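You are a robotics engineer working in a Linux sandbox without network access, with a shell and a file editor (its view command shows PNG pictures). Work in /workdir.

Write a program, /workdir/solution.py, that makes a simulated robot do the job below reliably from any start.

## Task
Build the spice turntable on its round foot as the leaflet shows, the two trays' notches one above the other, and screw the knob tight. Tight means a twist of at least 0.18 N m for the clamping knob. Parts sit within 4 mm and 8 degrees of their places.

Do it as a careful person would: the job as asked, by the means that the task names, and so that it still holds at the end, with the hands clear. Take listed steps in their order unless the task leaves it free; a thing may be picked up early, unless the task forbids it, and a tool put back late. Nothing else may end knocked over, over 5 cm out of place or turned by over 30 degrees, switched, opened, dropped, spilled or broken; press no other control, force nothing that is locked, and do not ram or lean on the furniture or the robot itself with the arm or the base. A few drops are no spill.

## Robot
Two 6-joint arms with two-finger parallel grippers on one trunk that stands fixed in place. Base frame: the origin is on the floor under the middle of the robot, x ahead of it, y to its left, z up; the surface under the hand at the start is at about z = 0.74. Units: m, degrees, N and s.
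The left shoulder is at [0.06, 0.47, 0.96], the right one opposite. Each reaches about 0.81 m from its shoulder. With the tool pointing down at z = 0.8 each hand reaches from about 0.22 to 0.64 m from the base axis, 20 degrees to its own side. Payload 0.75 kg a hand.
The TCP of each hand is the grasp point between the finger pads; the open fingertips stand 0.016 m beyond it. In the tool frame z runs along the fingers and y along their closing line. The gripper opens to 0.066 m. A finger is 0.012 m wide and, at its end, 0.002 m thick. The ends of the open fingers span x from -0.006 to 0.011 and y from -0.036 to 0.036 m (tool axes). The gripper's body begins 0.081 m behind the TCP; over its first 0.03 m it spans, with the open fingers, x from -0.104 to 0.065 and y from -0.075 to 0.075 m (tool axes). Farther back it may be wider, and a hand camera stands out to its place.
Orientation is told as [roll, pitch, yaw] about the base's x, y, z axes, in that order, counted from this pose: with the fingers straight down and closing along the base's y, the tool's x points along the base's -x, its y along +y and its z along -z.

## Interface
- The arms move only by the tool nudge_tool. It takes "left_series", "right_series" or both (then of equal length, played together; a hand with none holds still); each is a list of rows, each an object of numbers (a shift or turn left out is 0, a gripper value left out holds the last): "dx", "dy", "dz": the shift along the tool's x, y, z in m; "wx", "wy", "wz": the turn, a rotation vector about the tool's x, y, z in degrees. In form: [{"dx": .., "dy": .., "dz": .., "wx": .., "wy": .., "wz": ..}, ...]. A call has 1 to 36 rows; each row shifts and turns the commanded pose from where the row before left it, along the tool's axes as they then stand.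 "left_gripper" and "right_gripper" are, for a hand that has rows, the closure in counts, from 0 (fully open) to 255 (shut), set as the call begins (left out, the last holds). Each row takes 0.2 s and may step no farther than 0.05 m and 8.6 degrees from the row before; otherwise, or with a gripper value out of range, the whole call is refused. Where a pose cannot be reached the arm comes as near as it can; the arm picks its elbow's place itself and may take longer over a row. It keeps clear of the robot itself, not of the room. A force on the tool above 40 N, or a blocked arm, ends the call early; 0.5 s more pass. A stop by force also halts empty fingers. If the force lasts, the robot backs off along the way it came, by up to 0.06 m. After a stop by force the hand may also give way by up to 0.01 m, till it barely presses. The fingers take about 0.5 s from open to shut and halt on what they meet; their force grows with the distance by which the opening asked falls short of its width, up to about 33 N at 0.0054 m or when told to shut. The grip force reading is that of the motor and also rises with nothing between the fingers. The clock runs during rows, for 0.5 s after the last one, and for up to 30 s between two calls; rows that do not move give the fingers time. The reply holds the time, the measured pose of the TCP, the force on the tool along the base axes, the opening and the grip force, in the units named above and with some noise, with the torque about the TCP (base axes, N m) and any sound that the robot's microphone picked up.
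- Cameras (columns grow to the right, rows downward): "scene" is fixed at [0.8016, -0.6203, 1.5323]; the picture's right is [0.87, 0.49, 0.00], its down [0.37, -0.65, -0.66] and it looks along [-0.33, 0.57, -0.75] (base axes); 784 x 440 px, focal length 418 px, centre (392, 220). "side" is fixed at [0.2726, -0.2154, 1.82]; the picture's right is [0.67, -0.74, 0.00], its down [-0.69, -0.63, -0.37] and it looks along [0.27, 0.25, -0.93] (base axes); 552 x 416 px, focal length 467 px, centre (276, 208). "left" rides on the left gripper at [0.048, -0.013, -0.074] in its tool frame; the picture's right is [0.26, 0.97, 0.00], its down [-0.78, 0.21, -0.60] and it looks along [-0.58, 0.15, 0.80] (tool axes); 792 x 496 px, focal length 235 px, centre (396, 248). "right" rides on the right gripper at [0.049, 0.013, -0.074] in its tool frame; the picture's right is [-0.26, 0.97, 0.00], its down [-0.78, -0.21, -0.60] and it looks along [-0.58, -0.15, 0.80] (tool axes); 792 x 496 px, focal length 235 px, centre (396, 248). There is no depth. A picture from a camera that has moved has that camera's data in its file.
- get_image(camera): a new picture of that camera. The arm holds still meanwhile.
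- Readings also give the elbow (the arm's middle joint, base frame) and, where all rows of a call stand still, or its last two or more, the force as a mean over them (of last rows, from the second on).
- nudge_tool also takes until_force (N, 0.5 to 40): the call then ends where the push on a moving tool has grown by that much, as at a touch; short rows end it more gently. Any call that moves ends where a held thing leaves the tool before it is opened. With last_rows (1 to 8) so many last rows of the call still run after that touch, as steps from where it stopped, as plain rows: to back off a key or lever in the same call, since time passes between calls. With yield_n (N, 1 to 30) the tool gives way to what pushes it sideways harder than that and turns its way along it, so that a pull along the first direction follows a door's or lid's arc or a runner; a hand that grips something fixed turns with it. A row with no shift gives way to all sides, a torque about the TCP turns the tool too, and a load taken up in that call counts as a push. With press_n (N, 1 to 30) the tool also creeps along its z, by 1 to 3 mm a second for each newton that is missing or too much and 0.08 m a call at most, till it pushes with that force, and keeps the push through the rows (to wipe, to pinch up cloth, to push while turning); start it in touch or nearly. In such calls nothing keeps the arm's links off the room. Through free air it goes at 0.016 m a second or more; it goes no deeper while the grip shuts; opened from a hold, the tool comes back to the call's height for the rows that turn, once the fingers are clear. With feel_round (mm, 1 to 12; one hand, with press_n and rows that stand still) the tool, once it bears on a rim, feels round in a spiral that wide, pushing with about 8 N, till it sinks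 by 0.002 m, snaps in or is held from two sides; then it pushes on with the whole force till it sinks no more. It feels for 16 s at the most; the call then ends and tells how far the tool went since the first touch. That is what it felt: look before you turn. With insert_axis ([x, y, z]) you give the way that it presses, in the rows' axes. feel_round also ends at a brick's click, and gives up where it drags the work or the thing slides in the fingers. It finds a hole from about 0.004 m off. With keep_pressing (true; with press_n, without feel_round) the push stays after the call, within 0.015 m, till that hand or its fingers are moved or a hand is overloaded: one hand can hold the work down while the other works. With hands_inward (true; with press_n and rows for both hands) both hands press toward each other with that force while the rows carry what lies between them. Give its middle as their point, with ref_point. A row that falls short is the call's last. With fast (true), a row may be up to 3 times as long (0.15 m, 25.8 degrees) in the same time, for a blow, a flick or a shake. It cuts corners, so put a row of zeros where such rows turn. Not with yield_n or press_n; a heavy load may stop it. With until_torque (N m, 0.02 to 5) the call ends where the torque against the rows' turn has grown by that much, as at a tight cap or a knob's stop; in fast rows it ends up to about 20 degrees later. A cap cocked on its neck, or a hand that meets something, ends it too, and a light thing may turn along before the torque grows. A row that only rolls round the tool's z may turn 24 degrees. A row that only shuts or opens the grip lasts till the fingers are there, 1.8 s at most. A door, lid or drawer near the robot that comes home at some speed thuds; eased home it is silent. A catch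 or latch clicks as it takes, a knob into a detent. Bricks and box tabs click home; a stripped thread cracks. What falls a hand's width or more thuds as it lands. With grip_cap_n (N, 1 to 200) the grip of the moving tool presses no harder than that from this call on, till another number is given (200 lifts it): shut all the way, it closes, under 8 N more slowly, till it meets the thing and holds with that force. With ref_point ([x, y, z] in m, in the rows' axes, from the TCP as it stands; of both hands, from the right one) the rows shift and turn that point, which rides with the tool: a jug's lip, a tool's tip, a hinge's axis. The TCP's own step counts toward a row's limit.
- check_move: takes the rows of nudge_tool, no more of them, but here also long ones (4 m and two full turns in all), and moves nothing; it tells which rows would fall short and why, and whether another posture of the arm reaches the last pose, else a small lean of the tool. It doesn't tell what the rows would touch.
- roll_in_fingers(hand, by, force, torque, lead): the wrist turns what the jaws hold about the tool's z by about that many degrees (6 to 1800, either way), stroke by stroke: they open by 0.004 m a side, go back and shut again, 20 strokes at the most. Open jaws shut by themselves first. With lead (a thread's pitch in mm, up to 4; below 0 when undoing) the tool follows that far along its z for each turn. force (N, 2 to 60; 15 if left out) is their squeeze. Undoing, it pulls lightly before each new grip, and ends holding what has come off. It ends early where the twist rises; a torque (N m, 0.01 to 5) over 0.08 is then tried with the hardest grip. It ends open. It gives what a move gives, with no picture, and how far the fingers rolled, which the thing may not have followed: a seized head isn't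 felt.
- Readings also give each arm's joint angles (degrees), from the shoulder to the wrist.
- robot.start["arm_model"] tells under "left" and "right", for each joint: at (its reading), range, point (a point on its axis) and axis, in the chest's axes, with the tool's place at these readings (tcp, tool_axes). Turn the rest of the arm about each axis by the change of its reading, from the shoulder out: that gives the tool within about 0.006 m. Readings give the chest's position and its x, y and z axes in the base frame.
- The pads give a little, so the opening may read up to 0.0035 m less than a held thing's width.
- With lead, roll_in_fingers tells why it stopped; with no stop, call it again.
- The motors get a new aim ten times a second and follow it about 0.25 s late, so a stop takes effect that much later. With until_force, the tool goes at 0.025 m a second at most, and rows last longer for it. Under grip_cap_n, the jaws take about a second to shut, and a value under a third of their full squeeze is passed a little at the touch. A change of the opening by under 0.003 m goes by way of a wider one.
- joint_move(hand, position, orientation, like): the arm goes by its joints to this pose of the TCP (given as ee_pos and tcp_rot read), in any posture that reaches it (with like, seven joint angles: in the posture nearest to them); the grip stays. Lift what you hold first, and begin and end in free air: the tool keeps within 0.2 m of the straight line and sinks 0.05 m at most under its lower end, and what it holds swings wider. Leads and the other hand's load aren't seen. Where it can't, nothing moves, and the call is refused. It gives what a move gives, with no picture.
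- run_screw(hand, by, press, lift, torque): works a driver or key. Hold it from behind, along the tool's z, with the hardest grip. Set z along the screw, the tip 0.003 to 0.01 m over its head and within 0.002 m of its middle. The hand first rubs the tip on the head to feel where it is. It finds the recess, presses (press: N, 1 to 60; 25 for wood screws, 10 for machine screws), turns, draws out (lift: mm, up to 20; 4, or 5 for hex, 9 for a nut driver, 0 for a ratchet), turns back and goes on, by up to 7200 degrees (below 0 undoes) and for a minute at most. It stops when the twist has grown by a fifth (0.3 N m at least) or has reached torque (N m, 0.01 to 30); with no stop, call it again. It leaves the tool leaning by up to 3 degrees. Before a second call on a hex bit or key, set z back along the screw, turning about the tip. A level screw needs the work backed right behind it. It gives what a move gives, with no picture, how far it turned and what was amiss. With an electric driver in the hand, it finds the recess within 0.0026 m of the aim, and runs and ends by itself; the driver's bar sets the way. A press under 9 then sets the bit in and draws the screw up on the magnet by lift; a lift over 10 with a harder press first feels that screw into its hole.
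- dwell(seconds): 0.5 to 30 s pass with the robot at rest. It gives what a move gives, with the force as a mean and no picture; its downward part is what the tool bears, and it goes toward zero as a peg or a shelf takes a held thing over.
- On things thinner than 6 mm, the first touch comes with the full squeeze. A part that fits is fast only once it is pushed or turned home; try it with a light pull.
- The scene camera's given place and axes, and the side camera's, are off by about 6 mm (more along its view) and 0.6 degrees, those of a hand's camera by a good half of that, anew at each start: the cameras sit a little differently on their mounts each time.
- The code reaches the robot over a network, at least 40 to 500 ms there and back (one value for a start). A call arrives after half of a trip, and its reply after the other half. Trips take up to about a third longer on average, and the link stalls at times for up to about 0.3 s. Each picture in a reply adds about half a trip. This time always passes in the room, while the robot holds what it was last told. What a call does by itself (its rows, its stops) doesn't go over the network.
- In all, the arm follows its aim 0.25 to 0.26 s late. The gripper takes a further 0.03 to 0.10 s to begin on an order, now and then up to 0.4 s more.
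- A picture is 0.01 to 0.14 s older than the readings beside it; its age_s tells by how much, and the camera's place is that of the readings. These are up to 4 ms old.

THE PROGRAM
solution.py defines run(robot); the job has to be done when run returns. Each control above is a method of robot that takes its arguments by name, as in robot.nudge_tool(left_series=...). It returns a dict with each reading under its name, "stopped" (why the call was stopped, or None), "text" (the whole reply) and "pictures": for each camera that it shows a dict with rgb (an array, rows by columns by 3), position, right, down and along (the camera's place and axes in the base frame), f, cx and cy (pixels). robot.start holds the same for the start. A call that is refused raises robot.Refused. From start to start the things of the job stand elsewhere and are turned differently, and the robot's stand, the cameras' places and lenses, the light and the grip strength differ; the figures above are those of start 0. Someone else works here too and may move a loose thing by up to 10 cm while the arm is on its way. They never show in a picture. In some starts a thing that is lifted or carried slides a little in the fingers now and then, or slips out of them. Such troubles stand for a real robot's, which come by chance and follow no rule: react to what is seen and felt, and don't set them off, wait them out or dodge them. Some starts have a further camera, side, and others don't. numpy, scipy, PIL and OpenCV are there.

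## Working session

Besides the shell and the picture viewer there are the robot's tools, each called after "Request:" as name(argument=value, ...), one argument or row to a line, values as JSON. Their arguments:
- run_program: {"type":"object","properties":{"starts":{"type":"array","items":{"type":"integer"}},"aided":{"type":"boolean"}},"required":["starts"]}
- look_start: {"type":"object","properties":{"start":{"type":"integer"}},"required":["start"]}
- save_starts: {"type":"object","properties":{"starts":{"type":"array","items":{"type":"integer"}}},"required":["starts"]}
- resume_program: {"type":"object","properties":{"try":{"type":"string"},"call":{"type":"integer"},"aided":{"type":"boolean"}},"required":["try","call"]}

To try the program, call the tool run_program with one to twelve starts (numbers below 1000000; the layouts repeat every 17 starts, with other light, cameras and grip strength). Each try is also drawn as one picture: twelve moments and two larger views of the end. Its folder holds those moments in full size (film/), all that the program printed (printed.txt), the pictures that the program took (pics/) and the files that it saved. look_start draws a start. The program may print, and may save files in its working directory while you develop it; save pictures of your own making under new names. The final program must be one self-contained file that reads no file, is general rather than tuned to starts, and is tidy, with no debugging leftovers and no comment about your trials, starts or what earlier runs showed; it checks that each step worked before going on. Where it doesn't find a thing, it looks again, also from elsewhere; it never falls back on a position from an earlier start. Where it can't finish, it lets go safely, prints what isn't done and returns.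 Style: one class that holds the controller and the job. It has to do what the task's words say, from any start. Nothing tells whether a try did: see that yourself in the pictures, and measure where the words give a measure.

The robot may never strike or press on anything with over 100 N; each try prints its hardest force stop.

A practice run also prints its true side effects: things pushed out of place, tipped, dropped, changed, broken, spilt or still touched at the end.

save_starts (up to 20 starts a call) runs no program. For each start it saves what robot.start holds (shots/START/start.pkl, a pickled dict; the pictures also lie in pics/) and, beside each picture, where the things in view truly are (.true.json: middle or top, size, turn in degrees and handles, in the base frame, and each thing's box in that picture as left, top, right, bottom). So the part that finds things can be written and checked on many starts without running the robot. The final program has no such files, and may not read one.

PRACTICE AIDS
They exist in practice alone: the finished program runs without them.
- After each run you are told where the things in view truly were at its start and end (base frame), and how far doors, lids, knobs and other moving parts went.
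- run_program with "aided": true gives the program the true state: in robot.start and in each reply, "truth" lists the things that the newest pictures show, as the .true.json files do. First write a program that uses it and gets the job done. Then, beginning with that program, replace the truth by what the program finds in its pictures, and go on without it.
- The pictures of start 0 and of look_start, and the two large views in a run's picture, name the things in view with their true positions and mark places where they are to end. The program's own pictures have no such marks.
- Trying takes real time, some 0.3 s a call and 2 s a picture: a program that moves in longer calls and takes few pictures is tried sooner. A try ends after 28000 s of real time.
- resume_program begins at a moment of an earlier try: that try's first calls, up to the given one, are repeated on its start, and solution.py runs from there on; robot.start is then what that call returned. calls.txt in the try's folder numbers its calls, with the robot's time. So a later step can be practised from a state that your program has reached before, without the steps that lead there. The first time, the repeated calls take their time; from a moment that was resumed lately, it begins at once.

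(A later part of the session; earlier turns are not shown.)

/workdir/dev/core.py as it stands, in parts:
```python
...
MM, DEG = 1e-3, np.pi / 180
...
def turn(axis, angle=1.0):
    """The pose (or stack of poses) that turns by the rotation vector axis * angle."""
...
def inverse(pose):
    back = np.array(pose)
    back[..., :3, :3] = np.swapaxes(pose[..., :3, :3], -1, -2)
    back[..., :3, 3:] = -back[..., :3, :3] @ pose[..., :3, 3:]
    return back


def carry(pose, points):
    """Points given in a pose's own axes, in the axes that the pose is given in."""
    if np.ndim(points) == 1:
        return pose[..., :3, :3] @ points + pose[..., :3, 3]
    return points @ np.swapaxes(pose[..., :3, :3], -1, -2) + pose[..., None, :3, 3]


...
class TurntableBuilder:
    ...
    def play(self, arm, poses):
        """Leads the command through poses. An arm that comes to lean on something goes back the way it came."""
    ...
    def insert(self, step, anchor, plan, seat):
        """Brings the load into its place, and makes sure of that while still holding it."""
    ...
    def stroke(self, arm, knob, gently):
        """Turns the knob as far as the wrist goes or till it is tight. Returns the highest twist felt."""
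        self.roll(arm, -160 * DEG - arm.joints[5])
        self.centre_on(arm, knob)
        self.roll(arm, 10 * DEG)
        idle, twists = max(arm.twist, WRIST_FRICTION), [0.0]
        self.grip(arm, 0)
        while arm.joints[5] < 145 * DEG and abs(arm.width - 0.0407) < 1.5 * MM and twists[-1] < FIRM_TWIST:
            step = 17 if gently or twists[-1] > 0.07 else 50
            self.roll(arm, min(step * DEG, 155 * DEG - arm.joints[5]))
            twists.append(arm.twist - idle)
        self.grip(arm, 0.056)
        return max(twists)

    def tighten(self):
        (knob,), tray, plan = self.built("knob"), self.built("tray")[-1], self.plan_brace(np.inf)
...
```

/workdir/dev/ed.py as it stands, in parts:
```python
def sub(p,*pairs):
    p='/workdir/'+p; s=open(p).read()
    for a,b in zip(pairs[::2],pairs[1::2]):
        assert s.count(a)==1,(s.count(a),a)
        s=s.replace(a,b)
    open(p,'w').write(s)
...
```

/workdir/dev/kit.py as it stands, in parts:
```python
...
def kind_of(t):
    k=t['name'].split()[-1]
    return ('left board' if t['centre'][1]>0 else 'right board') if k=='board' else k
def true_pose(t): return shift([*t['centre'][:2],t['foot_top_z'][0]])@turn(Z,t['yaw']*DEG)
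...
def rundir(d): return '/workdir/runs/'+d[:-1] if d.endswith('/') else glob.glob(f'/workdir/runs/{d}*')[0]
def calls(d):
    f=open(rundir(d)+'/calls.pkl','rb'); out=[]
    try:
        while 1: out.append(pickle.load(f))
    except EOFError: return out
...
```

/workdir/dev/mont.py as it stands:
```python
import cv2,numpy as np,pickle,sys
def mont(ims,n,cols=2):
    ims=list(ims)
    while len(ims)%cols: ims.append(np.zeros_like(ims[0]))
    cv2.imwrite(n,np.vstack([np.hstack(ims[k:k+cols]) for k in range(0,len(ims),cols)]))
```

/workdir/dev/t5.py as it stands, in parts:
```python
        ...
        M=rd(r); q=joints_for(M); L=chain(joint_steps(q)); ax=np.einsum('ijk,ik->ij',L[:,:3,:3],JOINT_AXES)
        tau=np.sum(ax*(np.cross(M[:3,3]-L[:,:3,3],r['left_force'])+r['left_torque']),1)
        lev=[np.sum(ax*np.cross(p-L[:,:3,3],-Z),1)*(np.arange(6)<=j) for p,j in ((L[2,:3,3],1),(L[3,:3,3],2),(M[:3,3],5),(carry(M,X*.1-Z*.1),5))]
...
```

```bash
cd /workdir; f(){ awk -v a=$2 -v b=$3 '{n=substr($1,2)+0} n>=a && n<=b' runs/051_start$1/out.txt | grep -v "look " | sed 's/  */ /g; s/\[ /[/g; s/ \]/]/g; s/\. / /g; s/\.\]/]/g' | cut -c1-130; echo; }; f 205 340 356; f 210 254 268; f 210 350 378
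```

```text
[340 628s] move l 1 by [-2.2 0.5 -0.1] err [-1 1.2 -0.1] 0.5 F [1.3 -3.6 -1.4] w 3.7
[341 629s] move l 1 by [1 -1.2 0.1] err [-1.4 1.1 -1.3] 0.2 F [2.3 -2.8 -1.9] w 3.7
[342 630s] move l 1 by [1.4 -1.1 1.3] err [0.1 0.9 -0.3] 0.4 F [-1.8 2.4 -0.6] w 3.7
[342 630s] # lined divider vision error [1.1 -0.1 0.3 -0.3]
[344 630s] fit stack 75 [-0 0 -0 0 0.1 0.2]
[344 630s] fit divider 80 [83, 53] [6.1 -0.6 -4.5 -0.4 -7.4 0.6]
[345 632s] move l 1 by [0.6 -1 -11.6] err [0.3 1.7 4.1] 0.3 F [0.2 -0.7 0] w 3.7
[346 633s] move l 1 by [-0.3 -1.7 -4.1] err [0.3 -0 0.4] 0.2 F [-1.1 2.9 -0.6] w 3.7
[348 633s] fit stack 77 [-0.2 0 -0 0 -0 0.3]
[348 633s] fit divider 74 [75, 63] [5.4 -0.4 -4.2 -0.8 -8.3 0.9]
[349 635s] move l 1 by [-0.8 1.1 -0.7] err [-1.2 -2.4 0.5] 0.5 F [-0.9 2.4 -0.4] w 3.7
[350 636s] move l 1 by [1.2 2.4 -0.5] err [-0.7 -0.7 -0.1] 0.2 F [1.1 -1.1 -0.8] w 3.7
[351 637s] move l 1 by [0.7 0.7 0.1] err [-1.4 1.3 -1.2] 0.1 F [1 -4.2 -1.1] w 3.7
[352 638s] move l 1 by [1.4 -1.3 1.2] err [-0.2 0.3 0.8] 0.3 F [-0.9 1.9 -0.2] w 3.7
[352 638s] # lined divider vision error [-0 0.3 0.5 -0.2]
[353 640s] push l 7 by [-1.7 3.1 -18.9] err [4.2 -6.4 11.4] 2.2 F [0.6 0.5 11.1] w 3.7
[354 641s] push l 2 by [-1 2.2 -4.3] err [1.5 -2.2 4.3] 0.7 F [-0.4 1.4 7.5] w 3.7
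[356 641s] fit stack 77 [-0.3 -0.1 -0 0.1 0.1 0.5]
[356 641s] fit divider 83 [84, 55] [6.6 -0.6 -4 -0.3 -6.3 0.4]
[356 641s] ### TROUBLE the divider has not gone in ['install', 'install', 'insert', 'check_depth']

[254 438s] fit stack 78 [0 -0.3 -0.1 0.1 -0.2 -0.2]
[254 438s] fit divider 83 [85, 61] [7.1 -0.1 -2.4 -0.2 -9.4 0.2]
[255 440s] move l 4 by [10.5 -26 -30.9] err [0.1 1.5 0.3] 0.4 F [-3.7 5 -1.4] w 3.8
[257 440s] fit stack 77 [-0.1 -0 0 0 0 0.4]
[257 440s] fit divider 80 [83, 69] [6.9 -0.1 -2.5 -0.2 -9.7 0.3]
[258 442s] move l 1 by [-0.1 -1.2 -0.6] err [0.7 0.1 -0.9] 0.3 F [1.2 -1.6 1.1] w 3.8
[258 442s] # lined divider vision error [1 -0.3 0.5 -0]
[260 442s] fit stack 76 [0.1 0 0 0.1 -0 0.3]
[260 442s] fit divider 79 [83, 65] [6.5 0.1 -1.5 -0.3 -10.1 0.5]
[261 444s] move l 1 by [-0.4 -0.1 -9.7] err [0.4 0.2 2.2] 0.3 F [0.9 0 -0.2] w 3.8
[263 444s] fit stack 78 [0 -0 0 -0 -0 -0.1]
[263 444s] fit divider 80 [84, 65] [7 -0.1 -2.5 -0.3 -9.6 0.3]
[264 445s] move l 1 by [-0.9 -0.5 -3.4] err [0.4 0.2 -0.1] 0.4 F [-3.5 3.7 -0.3] w 3.8
[264 445s] # lined divider vision error [0.8 -0.2 0.4 -0.9]
[265 447s] push l 7 by [0.2 2.1 -18.5] err [-0.9 -4 11.9] 1.6 F [-1.2 2 11.7] w 3.8
[266 448s] push l 2 by [-0.6 1.4 -4.7] err [-0.7 -0.9 4.4] 0.4 F [-2 2.1 5.1] w 3.8
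[268 448s] fit stack 78 [0 0.2 0 0.2 -0.1 -0]
[268 448s] fit divider 81 [86, 56] [6.7 -0.1 -2.4 -0.4 -10.2 0.7]
[268 448s] ### TROUBLE the divider has not gone in ['install', 'install', 'insert', 'check_depth']

[351 562s] fit stack 79 [-0 -0 -0 -0.1 0 0]
[351 562s] fit divider 83 [72, 83] [0.3 0.7 -0.3 0.3 -0.4 -0.1]
[352 564s] move r 1 by [-0.2 -0.9 -11.6] err [-0.6 -0.7 -0.8] 0.4 F [0.8 0.6 0.2] w 3.8
[354 564s] fit stack 65 [0.2 -0.2 0 1.2 -0.9 0.5]
[354 564s] fit divider 77 [52, 81] [-0.2 0.7 -0.6 0.2 -1.1 -0.2]
[355 565s] move r 1 by [0.9 3.1 0.3] err [0.7 -0.5 -0.4] 0.3 F [-2.3 -5.3 -0.9] w 3.8
[356 566s] move r 1 by [-0.7 0.5 0.4] err [0.6 -0.2 -0.3] 0.3 F [2.6 6.3 -0.6] w 3.8
[356 566s] # lined divider vision error [1.6 -0.9 0.8 1]
[357 568s] push r 7 by [-2.1 0 -18] err [0.7 0.7 4.1] 0.3 F [-0.4 1.2 7.5] w 3.8
[358 569s] push r 2 by [-0.7 -1 -4.3] err [0.7 1 4.3] 0.6 F [0.4 0.4 7.3] w 3.8
[360 569s] fit stack 68 [0.1 0.2 0.1 1.5 -0.3 -1.7]
[360 569s] fit divider 75 [54, 77] [-0.6 0.7 -1 0.5 0.4 0]
[362 574s] move r 3 by [-3.6 6.7 34.1] err [0.4 0.8 -0.2] 0.3 F [-2.9 -6.7 -0.7] w 26.7
[364 574s] fit stack 81 [-0.8 0.4 -0.5 -2.4 1.3 1.1]
[364 574s] fit divider 48 [38, 47] [-0.8 2.1 -2.6 -4.5 -1.8 0.8]
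[364 574s] ### TROUBLE the second divider is not seen in its place ['install', 'install']
[365 576s] push l 1 by [0 0 -0] err [0.8 -0.3 0.1] 0.4 F [1.1 0.6 0.7] w 65.8
[366 576s] push r 1 by [0 0 0] err [0.1 1.1 1.9] 0.3 F [1.2 2.9 0.3] w 26.7
[368 579s] move r 3 by [-1.9 7 26.9] err [0.4 1 0.7] 0.2 F [-1.8 -5.7 -0.9] w 49.9
[369 583s] move r 18 by [41.7 -303.4 34.5] err [-4.7 0.7 -3.3] 0.4 F [2.6 0.6 -0.3] w 49.9
[371 586s] move l 8 by [22.1 -64.3 -6.2] err [-1.1 0.4 -0.9] 0.4 F [-2.6 2 -0.6] w 65.8
[373 586s] fit stack 77 [0.3 -0.2 0.4 -0.7 -0 -0.5]
[373 586s] heading -0.0 77
[373 586s] fit divider 60 [63, 55] [-0.9 0.5 0.4 0.3 1.6 2]
[374 592s] move l 7 by [-27.4 -63.3 -5.1] err [-0.1 0.8 -0.9] 0.4 F [-2.6 3.1 -0.9] w 65.8
[376 592s] fit stack 78 [-0.1 -0.1 -0 0 -0.1 0.3]
[376 592s] heading 0.0 78
[376 592s] fit divider 72 [76, 50] [0.4 0.2 -0.1 -0.3 0.9 0.4]
[376 592s] ## probe THERE divider 72 [0.4 0.2 -0.1 -0.3 0.9 0.4]
[376 592s] ## probe says THERE True
[377 602s] move l 21 by [-46.3 -48.2 15.1] err [1.2 -0 1.1] 0.3 F [-1.3 4.1 -1] w 65.8
```

```bash
cd /workdir; f(){ awk -v a=$2 -v b=$3 '{n=substr($1,2)+0} n>=a && n<=b' runs/051_start$1/out.txt | grep -v "look " | grep -E "$4" | sed 's/  */ /g; s/\[ /[/g; s/ \]/]/g; s/\. / /g; s/\.\]/]/g' | cut -c1-130; echo; }; f 205 318 338 "#|fit div";  f 205 357 400 "#|fit div|push"; f 210 236 254 "#|fit div"; f 210 269 310 "#|fit div|push"; W=700 ./m 051_start210 267 268
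```

```text
[320 605s] fit divider 64 [65] [4.3 6.3 1.4 10.3 7.2 1.7]
[323 608s] fit divider 54 [54] [1 0.7 -0.1 -0.1 -0.9 0.9]
[331 616s] fit divider 81 [80] [5.7 0.2 -0.7 0.5 -6.5 0.5]
[331 616s] # lifted divider True e6t2 T 2
[334 622s] fit divider 70 [70, 66] [7.3 -0.8 -5.9 -0.5 -5.8 0.4]
[337 625s] fit divider 83 [84, 66] [6.1 -0.6 -4.5 -0.4 -7.3 0.6]

[357 643s] push l 1 by [0 0 -0] err [0.4 0 0.3] 0.2 F [-0.5 0.8 -0.1] w 3.7
[358 643s] push r 1 by [-0 0 0] err [-0 0 0.1] 0.0 F [0.6 0 0.4] w 66.0
[360 645s] fit divider 86 [84] [6.1 -0.5 -3.7 -0.1 -7.2 0.8]
[360 645s] # lifted divider True e4t1 T 1
[360 645s] # aside divider
[362 650s] fit divider 83 [84] [6.4 -0.4 -3.5 -0.2 -6.8 0.5]
[364 654s] push l 5 by [-0.6 1.8 -10.3] err [0.1 -1.3 1.5] 0.3 F [1.2 -0.1 2.5] w 3.7
[365 655s] push l 1 by [-0 0 0] err [-0.2 -0.7 0.3] 0.3 F [-0.8 0.2 0.1] w 3.7
[368 657s] fit divider 80 [80] [-0.1 0.7 0 0.2 0.1 0.2]
[368 657s] # take divider left cost 1.0 lean 30 drop 0.0 [0.28 0.29 0.74]
[371 660s] fit divider 80 [80] [0.9 -0.3 0 0.1 -0.1 0.2]
[374 663s] fit divider 77 [77] [-0.3 -0.3 -0 0 -0.1 -0.2]
[382 671s] fit divider 88 [87] [-0.8 0 -0.6 -0 -0.7 0.5]
[382 671s] # lifted divider True e3 T 1
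[385 677s] fit divider 75 [76, 64] [2 -0.4 2.3 0.1 -1.5 0.6]
[388 680s] fit divider 85 [87, 60] [1.3 0.2 4.5 -0.2 -1.7 0.4]
[389 682s] # lined divider vision error [2 -0.7 -0.4 -0]
[391 682s] fit divider 84 [88, 56] [1.3 0.1 4.2 -0.2 -1.9 0.5]
[394 684s] fit divider 79 [82, 54] [1.8 -0.2 3.5 -0 -1.6 0.6]

[238 413s] fit divider 21 [18, 22] [0 0 0 0 0 0]
[238 413s] ## probe ABSENT divider 20 [0 0 0 0 0 0]
[238 413s] # take divider left cost 1.0 lean 25 drop 0.0 [0.44 0.4 0.75]
[241 421s] fit divider 75 [73] [3.7 2.9 0.7 6.8 7.4 1.2]
[244 424s] fit divider 71 [72] [0.6 -2.5 -0.3 -4.1 0.7 1.4]
[251 431s] fit divider 81 [82] [6.3 0.3 -0.9 -0 -10 0.7]
[251 431s] # lifted divider True e6t1 T 1
[254 438s] fit divider 83 [85, 61] [7.1 -0.1 -2.4 -0.2 -9.4 0.2]

[269 450s] push l 1 by [0 0 0] err [-0.3 0.3 -0] 0.1 F [-1.2 1.2 -0.3] w 3.8
[270 451s] push r 1 by [-0 0 0] err [-0 0 -0] 0.0 F [0 0.8 0] w 65.8
[272 452s] fit divider 82 [82] [6.7 -0.1 -2.5 -0.3 -9.9 0.4]
[272 452s] # lifted divider True e5t1 T 2
[272 452s] # aside divider
[274 456s] fit divider 83 [83] [6.9 -0.1 -2.3 -0.3 -9.9 0.3]
[276 460s] push l 5 by [-0.9 0.5 -9] err [1.3 -1.6 2.4] 0.6 F [-2.2 3.1 9.6] w 3.8
[277 460s] push l 1 by [0 -0 0] err [-0.1 -0.8 0.2] 0.2 F [-0.6 0.2 -1] w 3.8
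[280 463s] fit divider 82 [82] [0.5 0.7 0 0.2 0.1 -0.2]
[280 463s] # take divider left cost 1.2 lean 30 drop 0.0 [0.28 0.29 0.74]
[283 466s] fit divider 77 [77] [-0.1 -0.1 0 0.1 -0.2 0.1]
[286 469s] fit divider 78 [79] [0.1 0.2 0 0 -0.1 -0.1]
[291 474s] fit divider 93 [92] [-0.5 -0.1 -0.6 0.1 -0.7 0.5]
[291 474s] # lifted divider True e3 T 1
[294 478s] fit divider 91 [92, 74] [-0.2 -0.1 -0.9 0.1 -0.3 0.4]
[297 480s] fit divider 82 [83, 68] [0.1 -0.2 -1.3 0 -0 0.4]
[298 482s] # lined divider vision error [0.9 -1.2 0.2 -0.3]
[300 482s] fit divider 85 [85, 72] [0.3 -0.2 -1.4 0.1 0.2 0.3]
[303 484s] fit divider 80 [82, 61] [0.6 -0.2 -1.2 0 0.5 0.2]
[304 485s] # lined divider vision error [0.7 0.4 -1 0.2]
[305 487s] push l 7 by [0.2 2 -18.3] err [0.7 -0.8 4.2] 0.5 F [-1.8 2.2 4.2] w 3.8
[306 488s] push l 2 by [-0.3 1.5 -4.8] err [0.3 -1.5 4.7] 0.5 F [-0.6 1.7 5.4] w 3.8
[308 488s] fit divider 78 [80, 68] [0.4 -0.2 -1.6 -0.2 -0 0.4]
```

View /workdir/v/m.jpg

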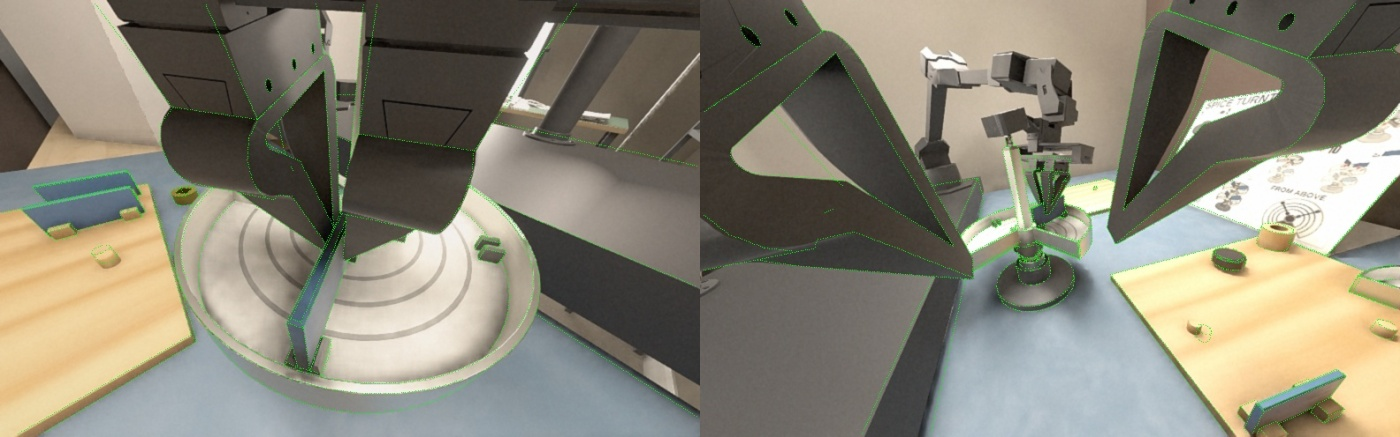

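```bash
cd /workdir/dev; cat > divt.py <<'E'
from kit import *
import re
d=sys.argv[1]; C=calls(d+'/'); marks={int(m[1]):m[2] for m in re.finditer(r'\[(\d+) \d+s\] (?:=== done|## spin|# stroke) (.{0,22})',open(rundir(d+'/')+'/out.txt').read())}
last=None
for c in C:
    tr=c[3].get('truth') or []; out=[]
    for z in (.851,.961):
        tray=[t for t in tr if kind_of(t)=='tray' and abs(t['centre'][2]-z+.01)<.003]
        D=[t for t in tr if kind_of(t)=='divider' and abs(t['centre'][2]-z)<.003]
        r=[np.nan]*2
        for t in D*bool(tray):
            p=carry(inverse(true_pose(tray[0])),np.array(t['centre']))*1e3; r[int(p[1]<30)]=norm(p[:2])
        out+=r
    out=np.array(out)
    if np.isfinite(out).any(): last=out if last is None else np.where(np.isfinite(out),out,last); info=[(kind_of(t)[:4],t['yaw'],t['tilt']) for t in tr if kind_of(t) in('tray','foot') and norm(np.array(t['centre'][:2])-(.31,0))<.1]
    if c[0] in marks and last is not None: print(c[0],c[3].get('t'),marks[c[0]][:22],np.round(last,1),info)
E
python3 divt.py 051_start208; grep -E "# stroke" ../runs/051_start208/out.txt | sed 's/  */ /g' | cut -c1-200
```

```text
278 None first divider cpu 66 [61.3  nan  nan  nan] [('foot', 59.0, 0), ('tray', 118.0, 2)]
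317 None second divider cpu 72 [61.3 61.7  nan  nan] [('foot', 59.0, 0), ('tray', 118.0, 2)]
356 None tube cpu 79 [61.3 61.3  nan  nan] [('foot', 59.0, 0), ('tray', 119.0, 0)]
385 None upper support cpu 83 [61.3 61.3  nan  nan] [('foot', 59.0, 0), ('tray', 118.0, 0)]
417 None -40 [61.3 61.3  nan  nan] [('foot', 59.0, 0), ('tray', 118.0, 0), ('tray', 118.0, 0)]
510 None third divider cpu 106 [61.5 61.7 61.7  nan] [('foot', 59.0, 0), ('tray', 82.0, 0), ('tray', 82.0, 2)]
549 None fourth divider cpu 112 [61.5 61.7 61.7 61.8] [('foot', 59.0, 0), ('tray', 82.0, 0), ('tray', 81.0, 3)]
577 None turning the notch to a [60.5 61.7 61.7 60.8] [('foot', 59.0, 0), ('tray', 82.0, 0), ('tray', 82.0, 1)]
607 None knob cpu 122 [60.7 61.7 61.8 60.8] [('foot', 59.0, 0), ('tray', 81.0, 0), ('tray', 81.0, 1)]
631 846.1 0.03 [0.03 0.04 0.03 0 [61.1 62.  61.4 60.4] [('foot', 59.0, 0), ('tray', 69.0, 0), ('tray', 71.0, 1)]
645 863.1 0.01 [0.05 0.06 0.03 0 [60.2 61.5 61.  61.4] [('foot', 59.0, 0), ('tray', 68.0, 0), ('tray', 71.0, 1)]
660 880.8 0.03 [0.02 0.06 0.06 0 [61.1 61.5 61.7 60.7] [('foot', 59.0, 0), ('tray', 68.0, 0), ('tray', 71.0, 1)]
673 897.0 0.07 [0.02 0.07 0.1  0 [61.1 61.5 60.4 59.5] [('foot', 59.0, 0), ('tray', 68.0, 0), ('tray', 71.0, 1)]
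687 913.5 0.06 [0.05 0.11 0.02 0 [61.5 62.2 61.7 59.8] [('foot', 59.0, 0), ('tray', 67.0, 1), ('tray', 70.0, 1)]
700 929.5 0.06 [0.03 0.06 0.09 0 [61.5 62.2 60.7 59.5] [('foot', 59.0, 0), ('tray', 67.0, 1), ('tray', 70.0, 1)]
715 947.1 0.25 [0.07 0.04 0.06 0 [60.8 60.8 61.5 60.5] [('foot', 59.0, 0), ('tray', 65.0, 1), ('tray', 68.0, 1)]
724 957.5 0.35 [-0.03  0.38] pol [61.3 57.3 58.9 58.9] [('foot', 59.0, 0), ('tray', 66.0, 1), ('tray', 69.0, 1)]
729 969.8 tightening the knob cp [60.4 56.9 59.2 57.9] [('foot', 59.0, 0), ('tray', 66.0, 0), ('tray', 69.0, 0)]
734 None straightening the pole [60.4 56.9 59.2 57.9] [('foot', 59.0, 0), ('tray', 66.0, 0), ('tray', 69.0, 0)]
[631 846s] # stroke 0.03 [0.03 0.04 0.03 0.06 0.05 0.04 0.06] pole[ -1. 0. 877.]y158.0t0 knob[ -1. -1. 997.]y-120.0t0
[645 863s] # stroke 0.01 [0.05 0.06 0.03 0.06 0.06 0.05 0.06] pole[ -1. 0. 877.]y158.0t0 knob[ -1. 0. 996.]y-59.0t0
[660 881s] # stroke 0.03 [0.02 0.06 0.06 0.03 0.05 0.02 0.03] pole[ -1. 0. 877.]y157.0t0 knob[ -2. -1. 994.]y2.0t0
[673 897s] # stroke 0.07 [0.02 0.07 0.1 0.06 0.05 0.06 0.07] pole[ -1. 0. 877.]y157.0t0 knob[ -2. -1. 993.]y64.0t0
[687 914s] # stroke 0.06 [0.05 0.11 0.02 0.06 0.1 0.04 0.05] pole[ -2. 0. 877.]y156.0t1 knob[ -3. -1. 992.]y126.0t1
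[700 930s] # stroke 0.06 [0.03 0.06 0.09 0.03 0.06 0.07 0.07] pole[ -2. -1. 877.]y156.0t1 knob[ -3. -1. 991.]y-172.0t1
[715 947s] # stroke 0.25 [0.07 0.04 0.06 0.08 0.13 0.27 0.29 0.32 0.31] pole[ -3. -1. 877.]y154.0t1 knob[ -5. -2. 990.]y-110.0t1
[724 958s] # stroke 0.35 [-0.03 0.38] pole[ -2. 0. 877.]y155.0t1 knob[ -4. 0. 990.]y-123.0t1
```

```bash
cd /workdir/dev; cat > divt2.py <<'E'
from kit import *
d=sys.argv[1]; C=calls(d+'/')
for c in C[int(sys.argv[2])-1:int(sys.argv[3])]:
    tr=c[3].get('truth') or []; out=[]
    for z in (.851,.961):
        tray=[t for t in tr if kind_of(t)=='tray' and abs(t['centre'][2]-z+.01)<.003]
        D=[t for t in tr if kind_of(t)=='divider' and abs(t['centre'][2]-z)<.003]
        r=[np.nan]*2
        for t in D*bool(tray):
            p=carry(inverse(true_pose(tray[0])),np.array(t['centre']))*1e3; r[int(p[1]<30)]=norm(p[:2])
        out+=r
    a=c[2]; what={k:(len(v),round(sum(r['wz'] for r in v))) if 'series' in k else v for k,v in a.items()}
    print(c[0],str(what).replace("'",''),np.round(out,1),[(kind_of(t)[:4],np.round(np.array(t['centre'][:2])*1e3).astype(int).tolist(),t['yaw']) for t in tr if kind_of(t) in('knob','pole')],c[3].get('left_torque',[0]*3)[2],c[3].get('right_torque',[0]*3)[2],c[3].get('left_width'),c[3].get('right_width'))
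E
python3 divt2.py 051_start208 707 727; grep -E "# stroke" ../runs/051_start205/out.txt | tail -2| sed 's/  */ /g' | cut -c1-200;  grep -E "# stroke" ../runs/051_start210/out.txt | tail -2| sed 's/  */ /g' | cut -c1-200; python3 divt.py 051_start205 | tail -11 | cut -c1-70;  python3 divt.py 051_start210 | tail -11 | cut -c1-70
```

```text
707 {right_series: (3, 50)} [61.8 62.2 60.7 59.5] [('pole', [308, -35], 156.0), ('knob', [307, -35], 139.0)] 0.02 0.04 0.0 0.0398
708 {right_series: (3, 50)} [61.8 62.2 60.4 60.4] [('pole', [308, -35], 156.0), ('knob', [307, -35], 90.0)] 0.0 0.06 0.0 0.0398
709 {right_series: (3, 50)} [60.9 62.2 60.7 59.8] [('pole', [308, -35], 156.0), ('knob', [306, -35], 39.0)] -0.02 0.08 0.0 0.0398
710 {right_series: (3, 50)} [61.3 61.7 61.5 59.2] [('pole', [307, -35], 155.0), ('knob', [305, -34], -10.0)] -0.06 0.13 0.0 0.0398
711 {right_series: (3, 50)} [61.7 60.8 61.5 59.6] [('pole', [307, -35], 155.0), ('knob', [305, -34], -60.0)] -0.06 0.27 0.0 0.0398
712 {right_series: (1, 17)} [61.7 61.3 60.2 60.2] [('pole', [307, -34], 154.0), ('knob', [304, -33], -76.0)] -0.05 0.29 0.0 0.0398
713 {right_series: (1, 17)} [61.3 61.3 60.5 59.6] [('pole', [307, -34], 154.0), ('knob', [305, -33], -93.0)] -0.07 0.32 0.0 0.0398
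714 {right_series: (1, 17)} [61.3 61.3 61.5 60. ] [('pole', [307, -34], 154.0), ('knob', [305, -33], -110.0)] -0.07 0.31 0.0 0.0398
715 {right_series: (1, 0), right_gripper: 39} [60.8 60.8 61.5 60.5] [('pole', [307, -36], 154.0), ('knob', [305, -37], -110.0)] 0.06 0.03 0.0 0.056
716 {right_series: (15, -312)} [60.9 56.9 59.8 59.8] [('pole', [308, -35], 156.0), ('knob', [307, -35], -108.0)] 0.03 -0.04 0.0 0.056
717 {camera: left} [60.9 56.9 59.8 59.8] [('pole', [308, -35], 156.0), ('knob', [307, -35], -108.0)] 0 0 None None
718 {camera: right} [60.9 56.9 60.7 60.2] [('pole', [308, -35], 156.0), ('knob', [307, -35], -108.0)] 0 0 None None
719 {right_series: (1, 1)} [60.9 56.9 59.8 58.5] [('pole', [309, -35], 156.0), ('knob', [308, -35], -108.0)] 0.05 0.05 0.0 0.056
720 {right_series: (1, 0)} [60.9 56.5 59.8 58.9] [('pole', [309, -35], 156.0), ('knob', [308, -35], -108.0)] 0.04 0.04 0.0 0.056
721 {right_series: (1, 10)} [60.9 56.5 59.8 58.5] [('pole', [309, -35], 157.0), ('knob', [309, -35], -107.0)] 0.01 -0.03 0.0 0.056
722 {right_series: (1, 0), right_gripper: 255} [60.9 56.5 59.8 58.5] [('pole', [309, -35], 157.0), ('knob', [308, -35], -107.0)] 0.06 0.03 0.0 0.04
723 {right_series: (1, 17)} [61.3 57.3 59.2 58.3] [('pole', [308, -35], 155.0), ('knob', [306, -35], -123.0)] -0.06 0.38 0.0 0.04
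724 {right_series: (1, 0), right_gripper: 39} [61.3 57.3 58.9 58.9] [('pole', [308, -35], 155.0), ('knob', [306, -35], -123.0)] 0.04 0.03 0.0 0.056
725 {left_series: (6, 0)} [60.4 56.9 59.2 57.9] [('pole', [309, -35], 155.0), ('knob', [309, -35], -123.0)] -0.02 0.06 0.0 0.056
726 {left_series: (32, 164)} [60.4 56.9 59.2 57.9] [('pole', [309, -35], 155.0), ('knob', [309, -35], -123.0)] 0.02 0.05 0.0 0.056
727 {left_series: (1, 0), left_gripper: 0} [60.4 56.9 59.2 57.9] [('pole', [309, -35], 155.0), ('knob', [309, -35], -123.0)] -0.04 0.02 0.0661 0.056
[959 1647s] # stroke 0.18 [0. 0.09 0.06 0.02 0.12 0.05 0.13 0.14 0.21] pole[ -1. -1. 877.]y105.0t0 knob[ -2. -2. 990.]y157.0t0
[971 1661s] # stroke 0.36 [0.05 0.23 0.31 0.31 0.41] pole[ -2. -2. 877.]y103.0t1 knob[ -3. -3. 990.]y96.0t1
[836 1370s] # stroke 0.07 [0.02 0.1 0.04 0.04 0.08 0.08 0.09] pole[ -1. -1. 877.]y-174.0t0 knob[ -1. -1. 991.]y-162.0t0
[851 1387s] # stroke 0.31 [0.03 0.03 0.07 0.06 0.15 0.23 0.22 0.3 0.34] pole[ -1. -1. 877.]y-175.0t1 knob[ -2. -2. 990.]y-69.0t1
849 None knob cpu 428 [61.4 62.3 59.9 60.4] [('foot', 161.0, 0), ('tra
875 1541.1 0.0 [0.08 0.06 0.02 0. [61.4 62.3 59.5 60.7] [('foot', 161.
889 1559.0 0.07 [0.   0.06 0.08 0 [61.4 62.3 60.1 60.1] [('foot', 161.
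902 1576.0 0.05 [0.04 0.04 0.05 0 [61.4 62.3 60.1 61. ] [('foot', 161.
916 1594.0 0.06 [0.04 0.01 0.07 0 [61.4 62.3 59.1 60.4] [('foot', 161.
930 1611.8 0.08 [-0.01  0.09  0.0 [61.4 62.3 60.4 60.4] [('foot', 161.
944 1629.5 0.04 [0.03 0.07 0.04 0 [61.4 62.3 60.4 60.1] [('foot', 161.
959 1647.3 0.18 [0.   0.09 0.06 0 [61.4 62.3 60.1 59.1] [('foot', 161.
971 1661.1 0.36 [0.05 0.23 0.31 0 [61.4 62.3 59.2 59.5] [('foot', 161.
976 1674.5 tightening the knob cp [61.4 62.3 58.5 59.8] [('foot', 161.
981 None straightening the pole [61.4 61.4 58.5 59.8] [('foot', 161.0,
701 None turning the notch to a [61.5 61.1 60.2 61.1] [('foot', -19.0,
742 None knob cpu 370 [61.7 61.4 60.4 61.7] [('foot', -19.0, 0), ('tra
766 1286.8 0.07 [0.   0.05 0.05 0 [61.8 61.7 60.  59. ] [('foot', -19.
779 1302.4 0.03 [0.06 0.06 0.09 0 [61.7 60.7 59.8 59. ] [('foot', -19.
793 1319.3 0.01 [0.06 0.04 0.07 0 [61.7 60.7 60.  59. ] [('foot', -19.
807 1335.5 0.02 [0.06 0.07 0.06 0 [61.5 60.7 60.  58.9] [('foot', -19.
821 1352.3 0.01 [0.06 0.06 0.07 0 [61.7 61.7 59.8 58.1] [('foot', -19.
836 1370.0 0.07 [0.02 0.1  0.04 0 [61.8 61.7 59.8 59. ] [('foot', -19.
851 1387.1 0.31 [0.03 0.03 0.07 0 [61.4 60.4 59.5 57.7] [('foot', -19.
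856 1399.9 tightening the knob cp [61.5 61.4 59.7 58.7] [('foot', -19.
861 None straightening the pole [61.5 61.4 59.7 58.7] [('foot', -19.0,
```

```bash
cd /workdir; export OMP_NUM_THREADS=1; python3 - <<'E'
import sys; sys.path.insert(0,'dev')
from ed import sub
sub('src/70_stack.py','''            twists.append(arm.twist - idle)
''','''            twists.append(arm.twist - idle)
        if twists[-1] > 0.1:
            # Let go under strain, the stack would spring back and shake the dividers.
            self.play(arm, arm.command @ turn(Z, -np.arange(1, 6) * DEG))
''')
E
./build.sh; cp dev/core.py solution.py; python3 -c "import solution"; python3 -m pyflakes solution.py 2>&1 | head; awk 'length>120' solution.py | wc -l; diff solution.py dev/fallback_049.py | grep -c '^[<>]'; cp solution.py dev/fallback_052.py
```

```text
python3.13: No module named pyflakes
0
45
```

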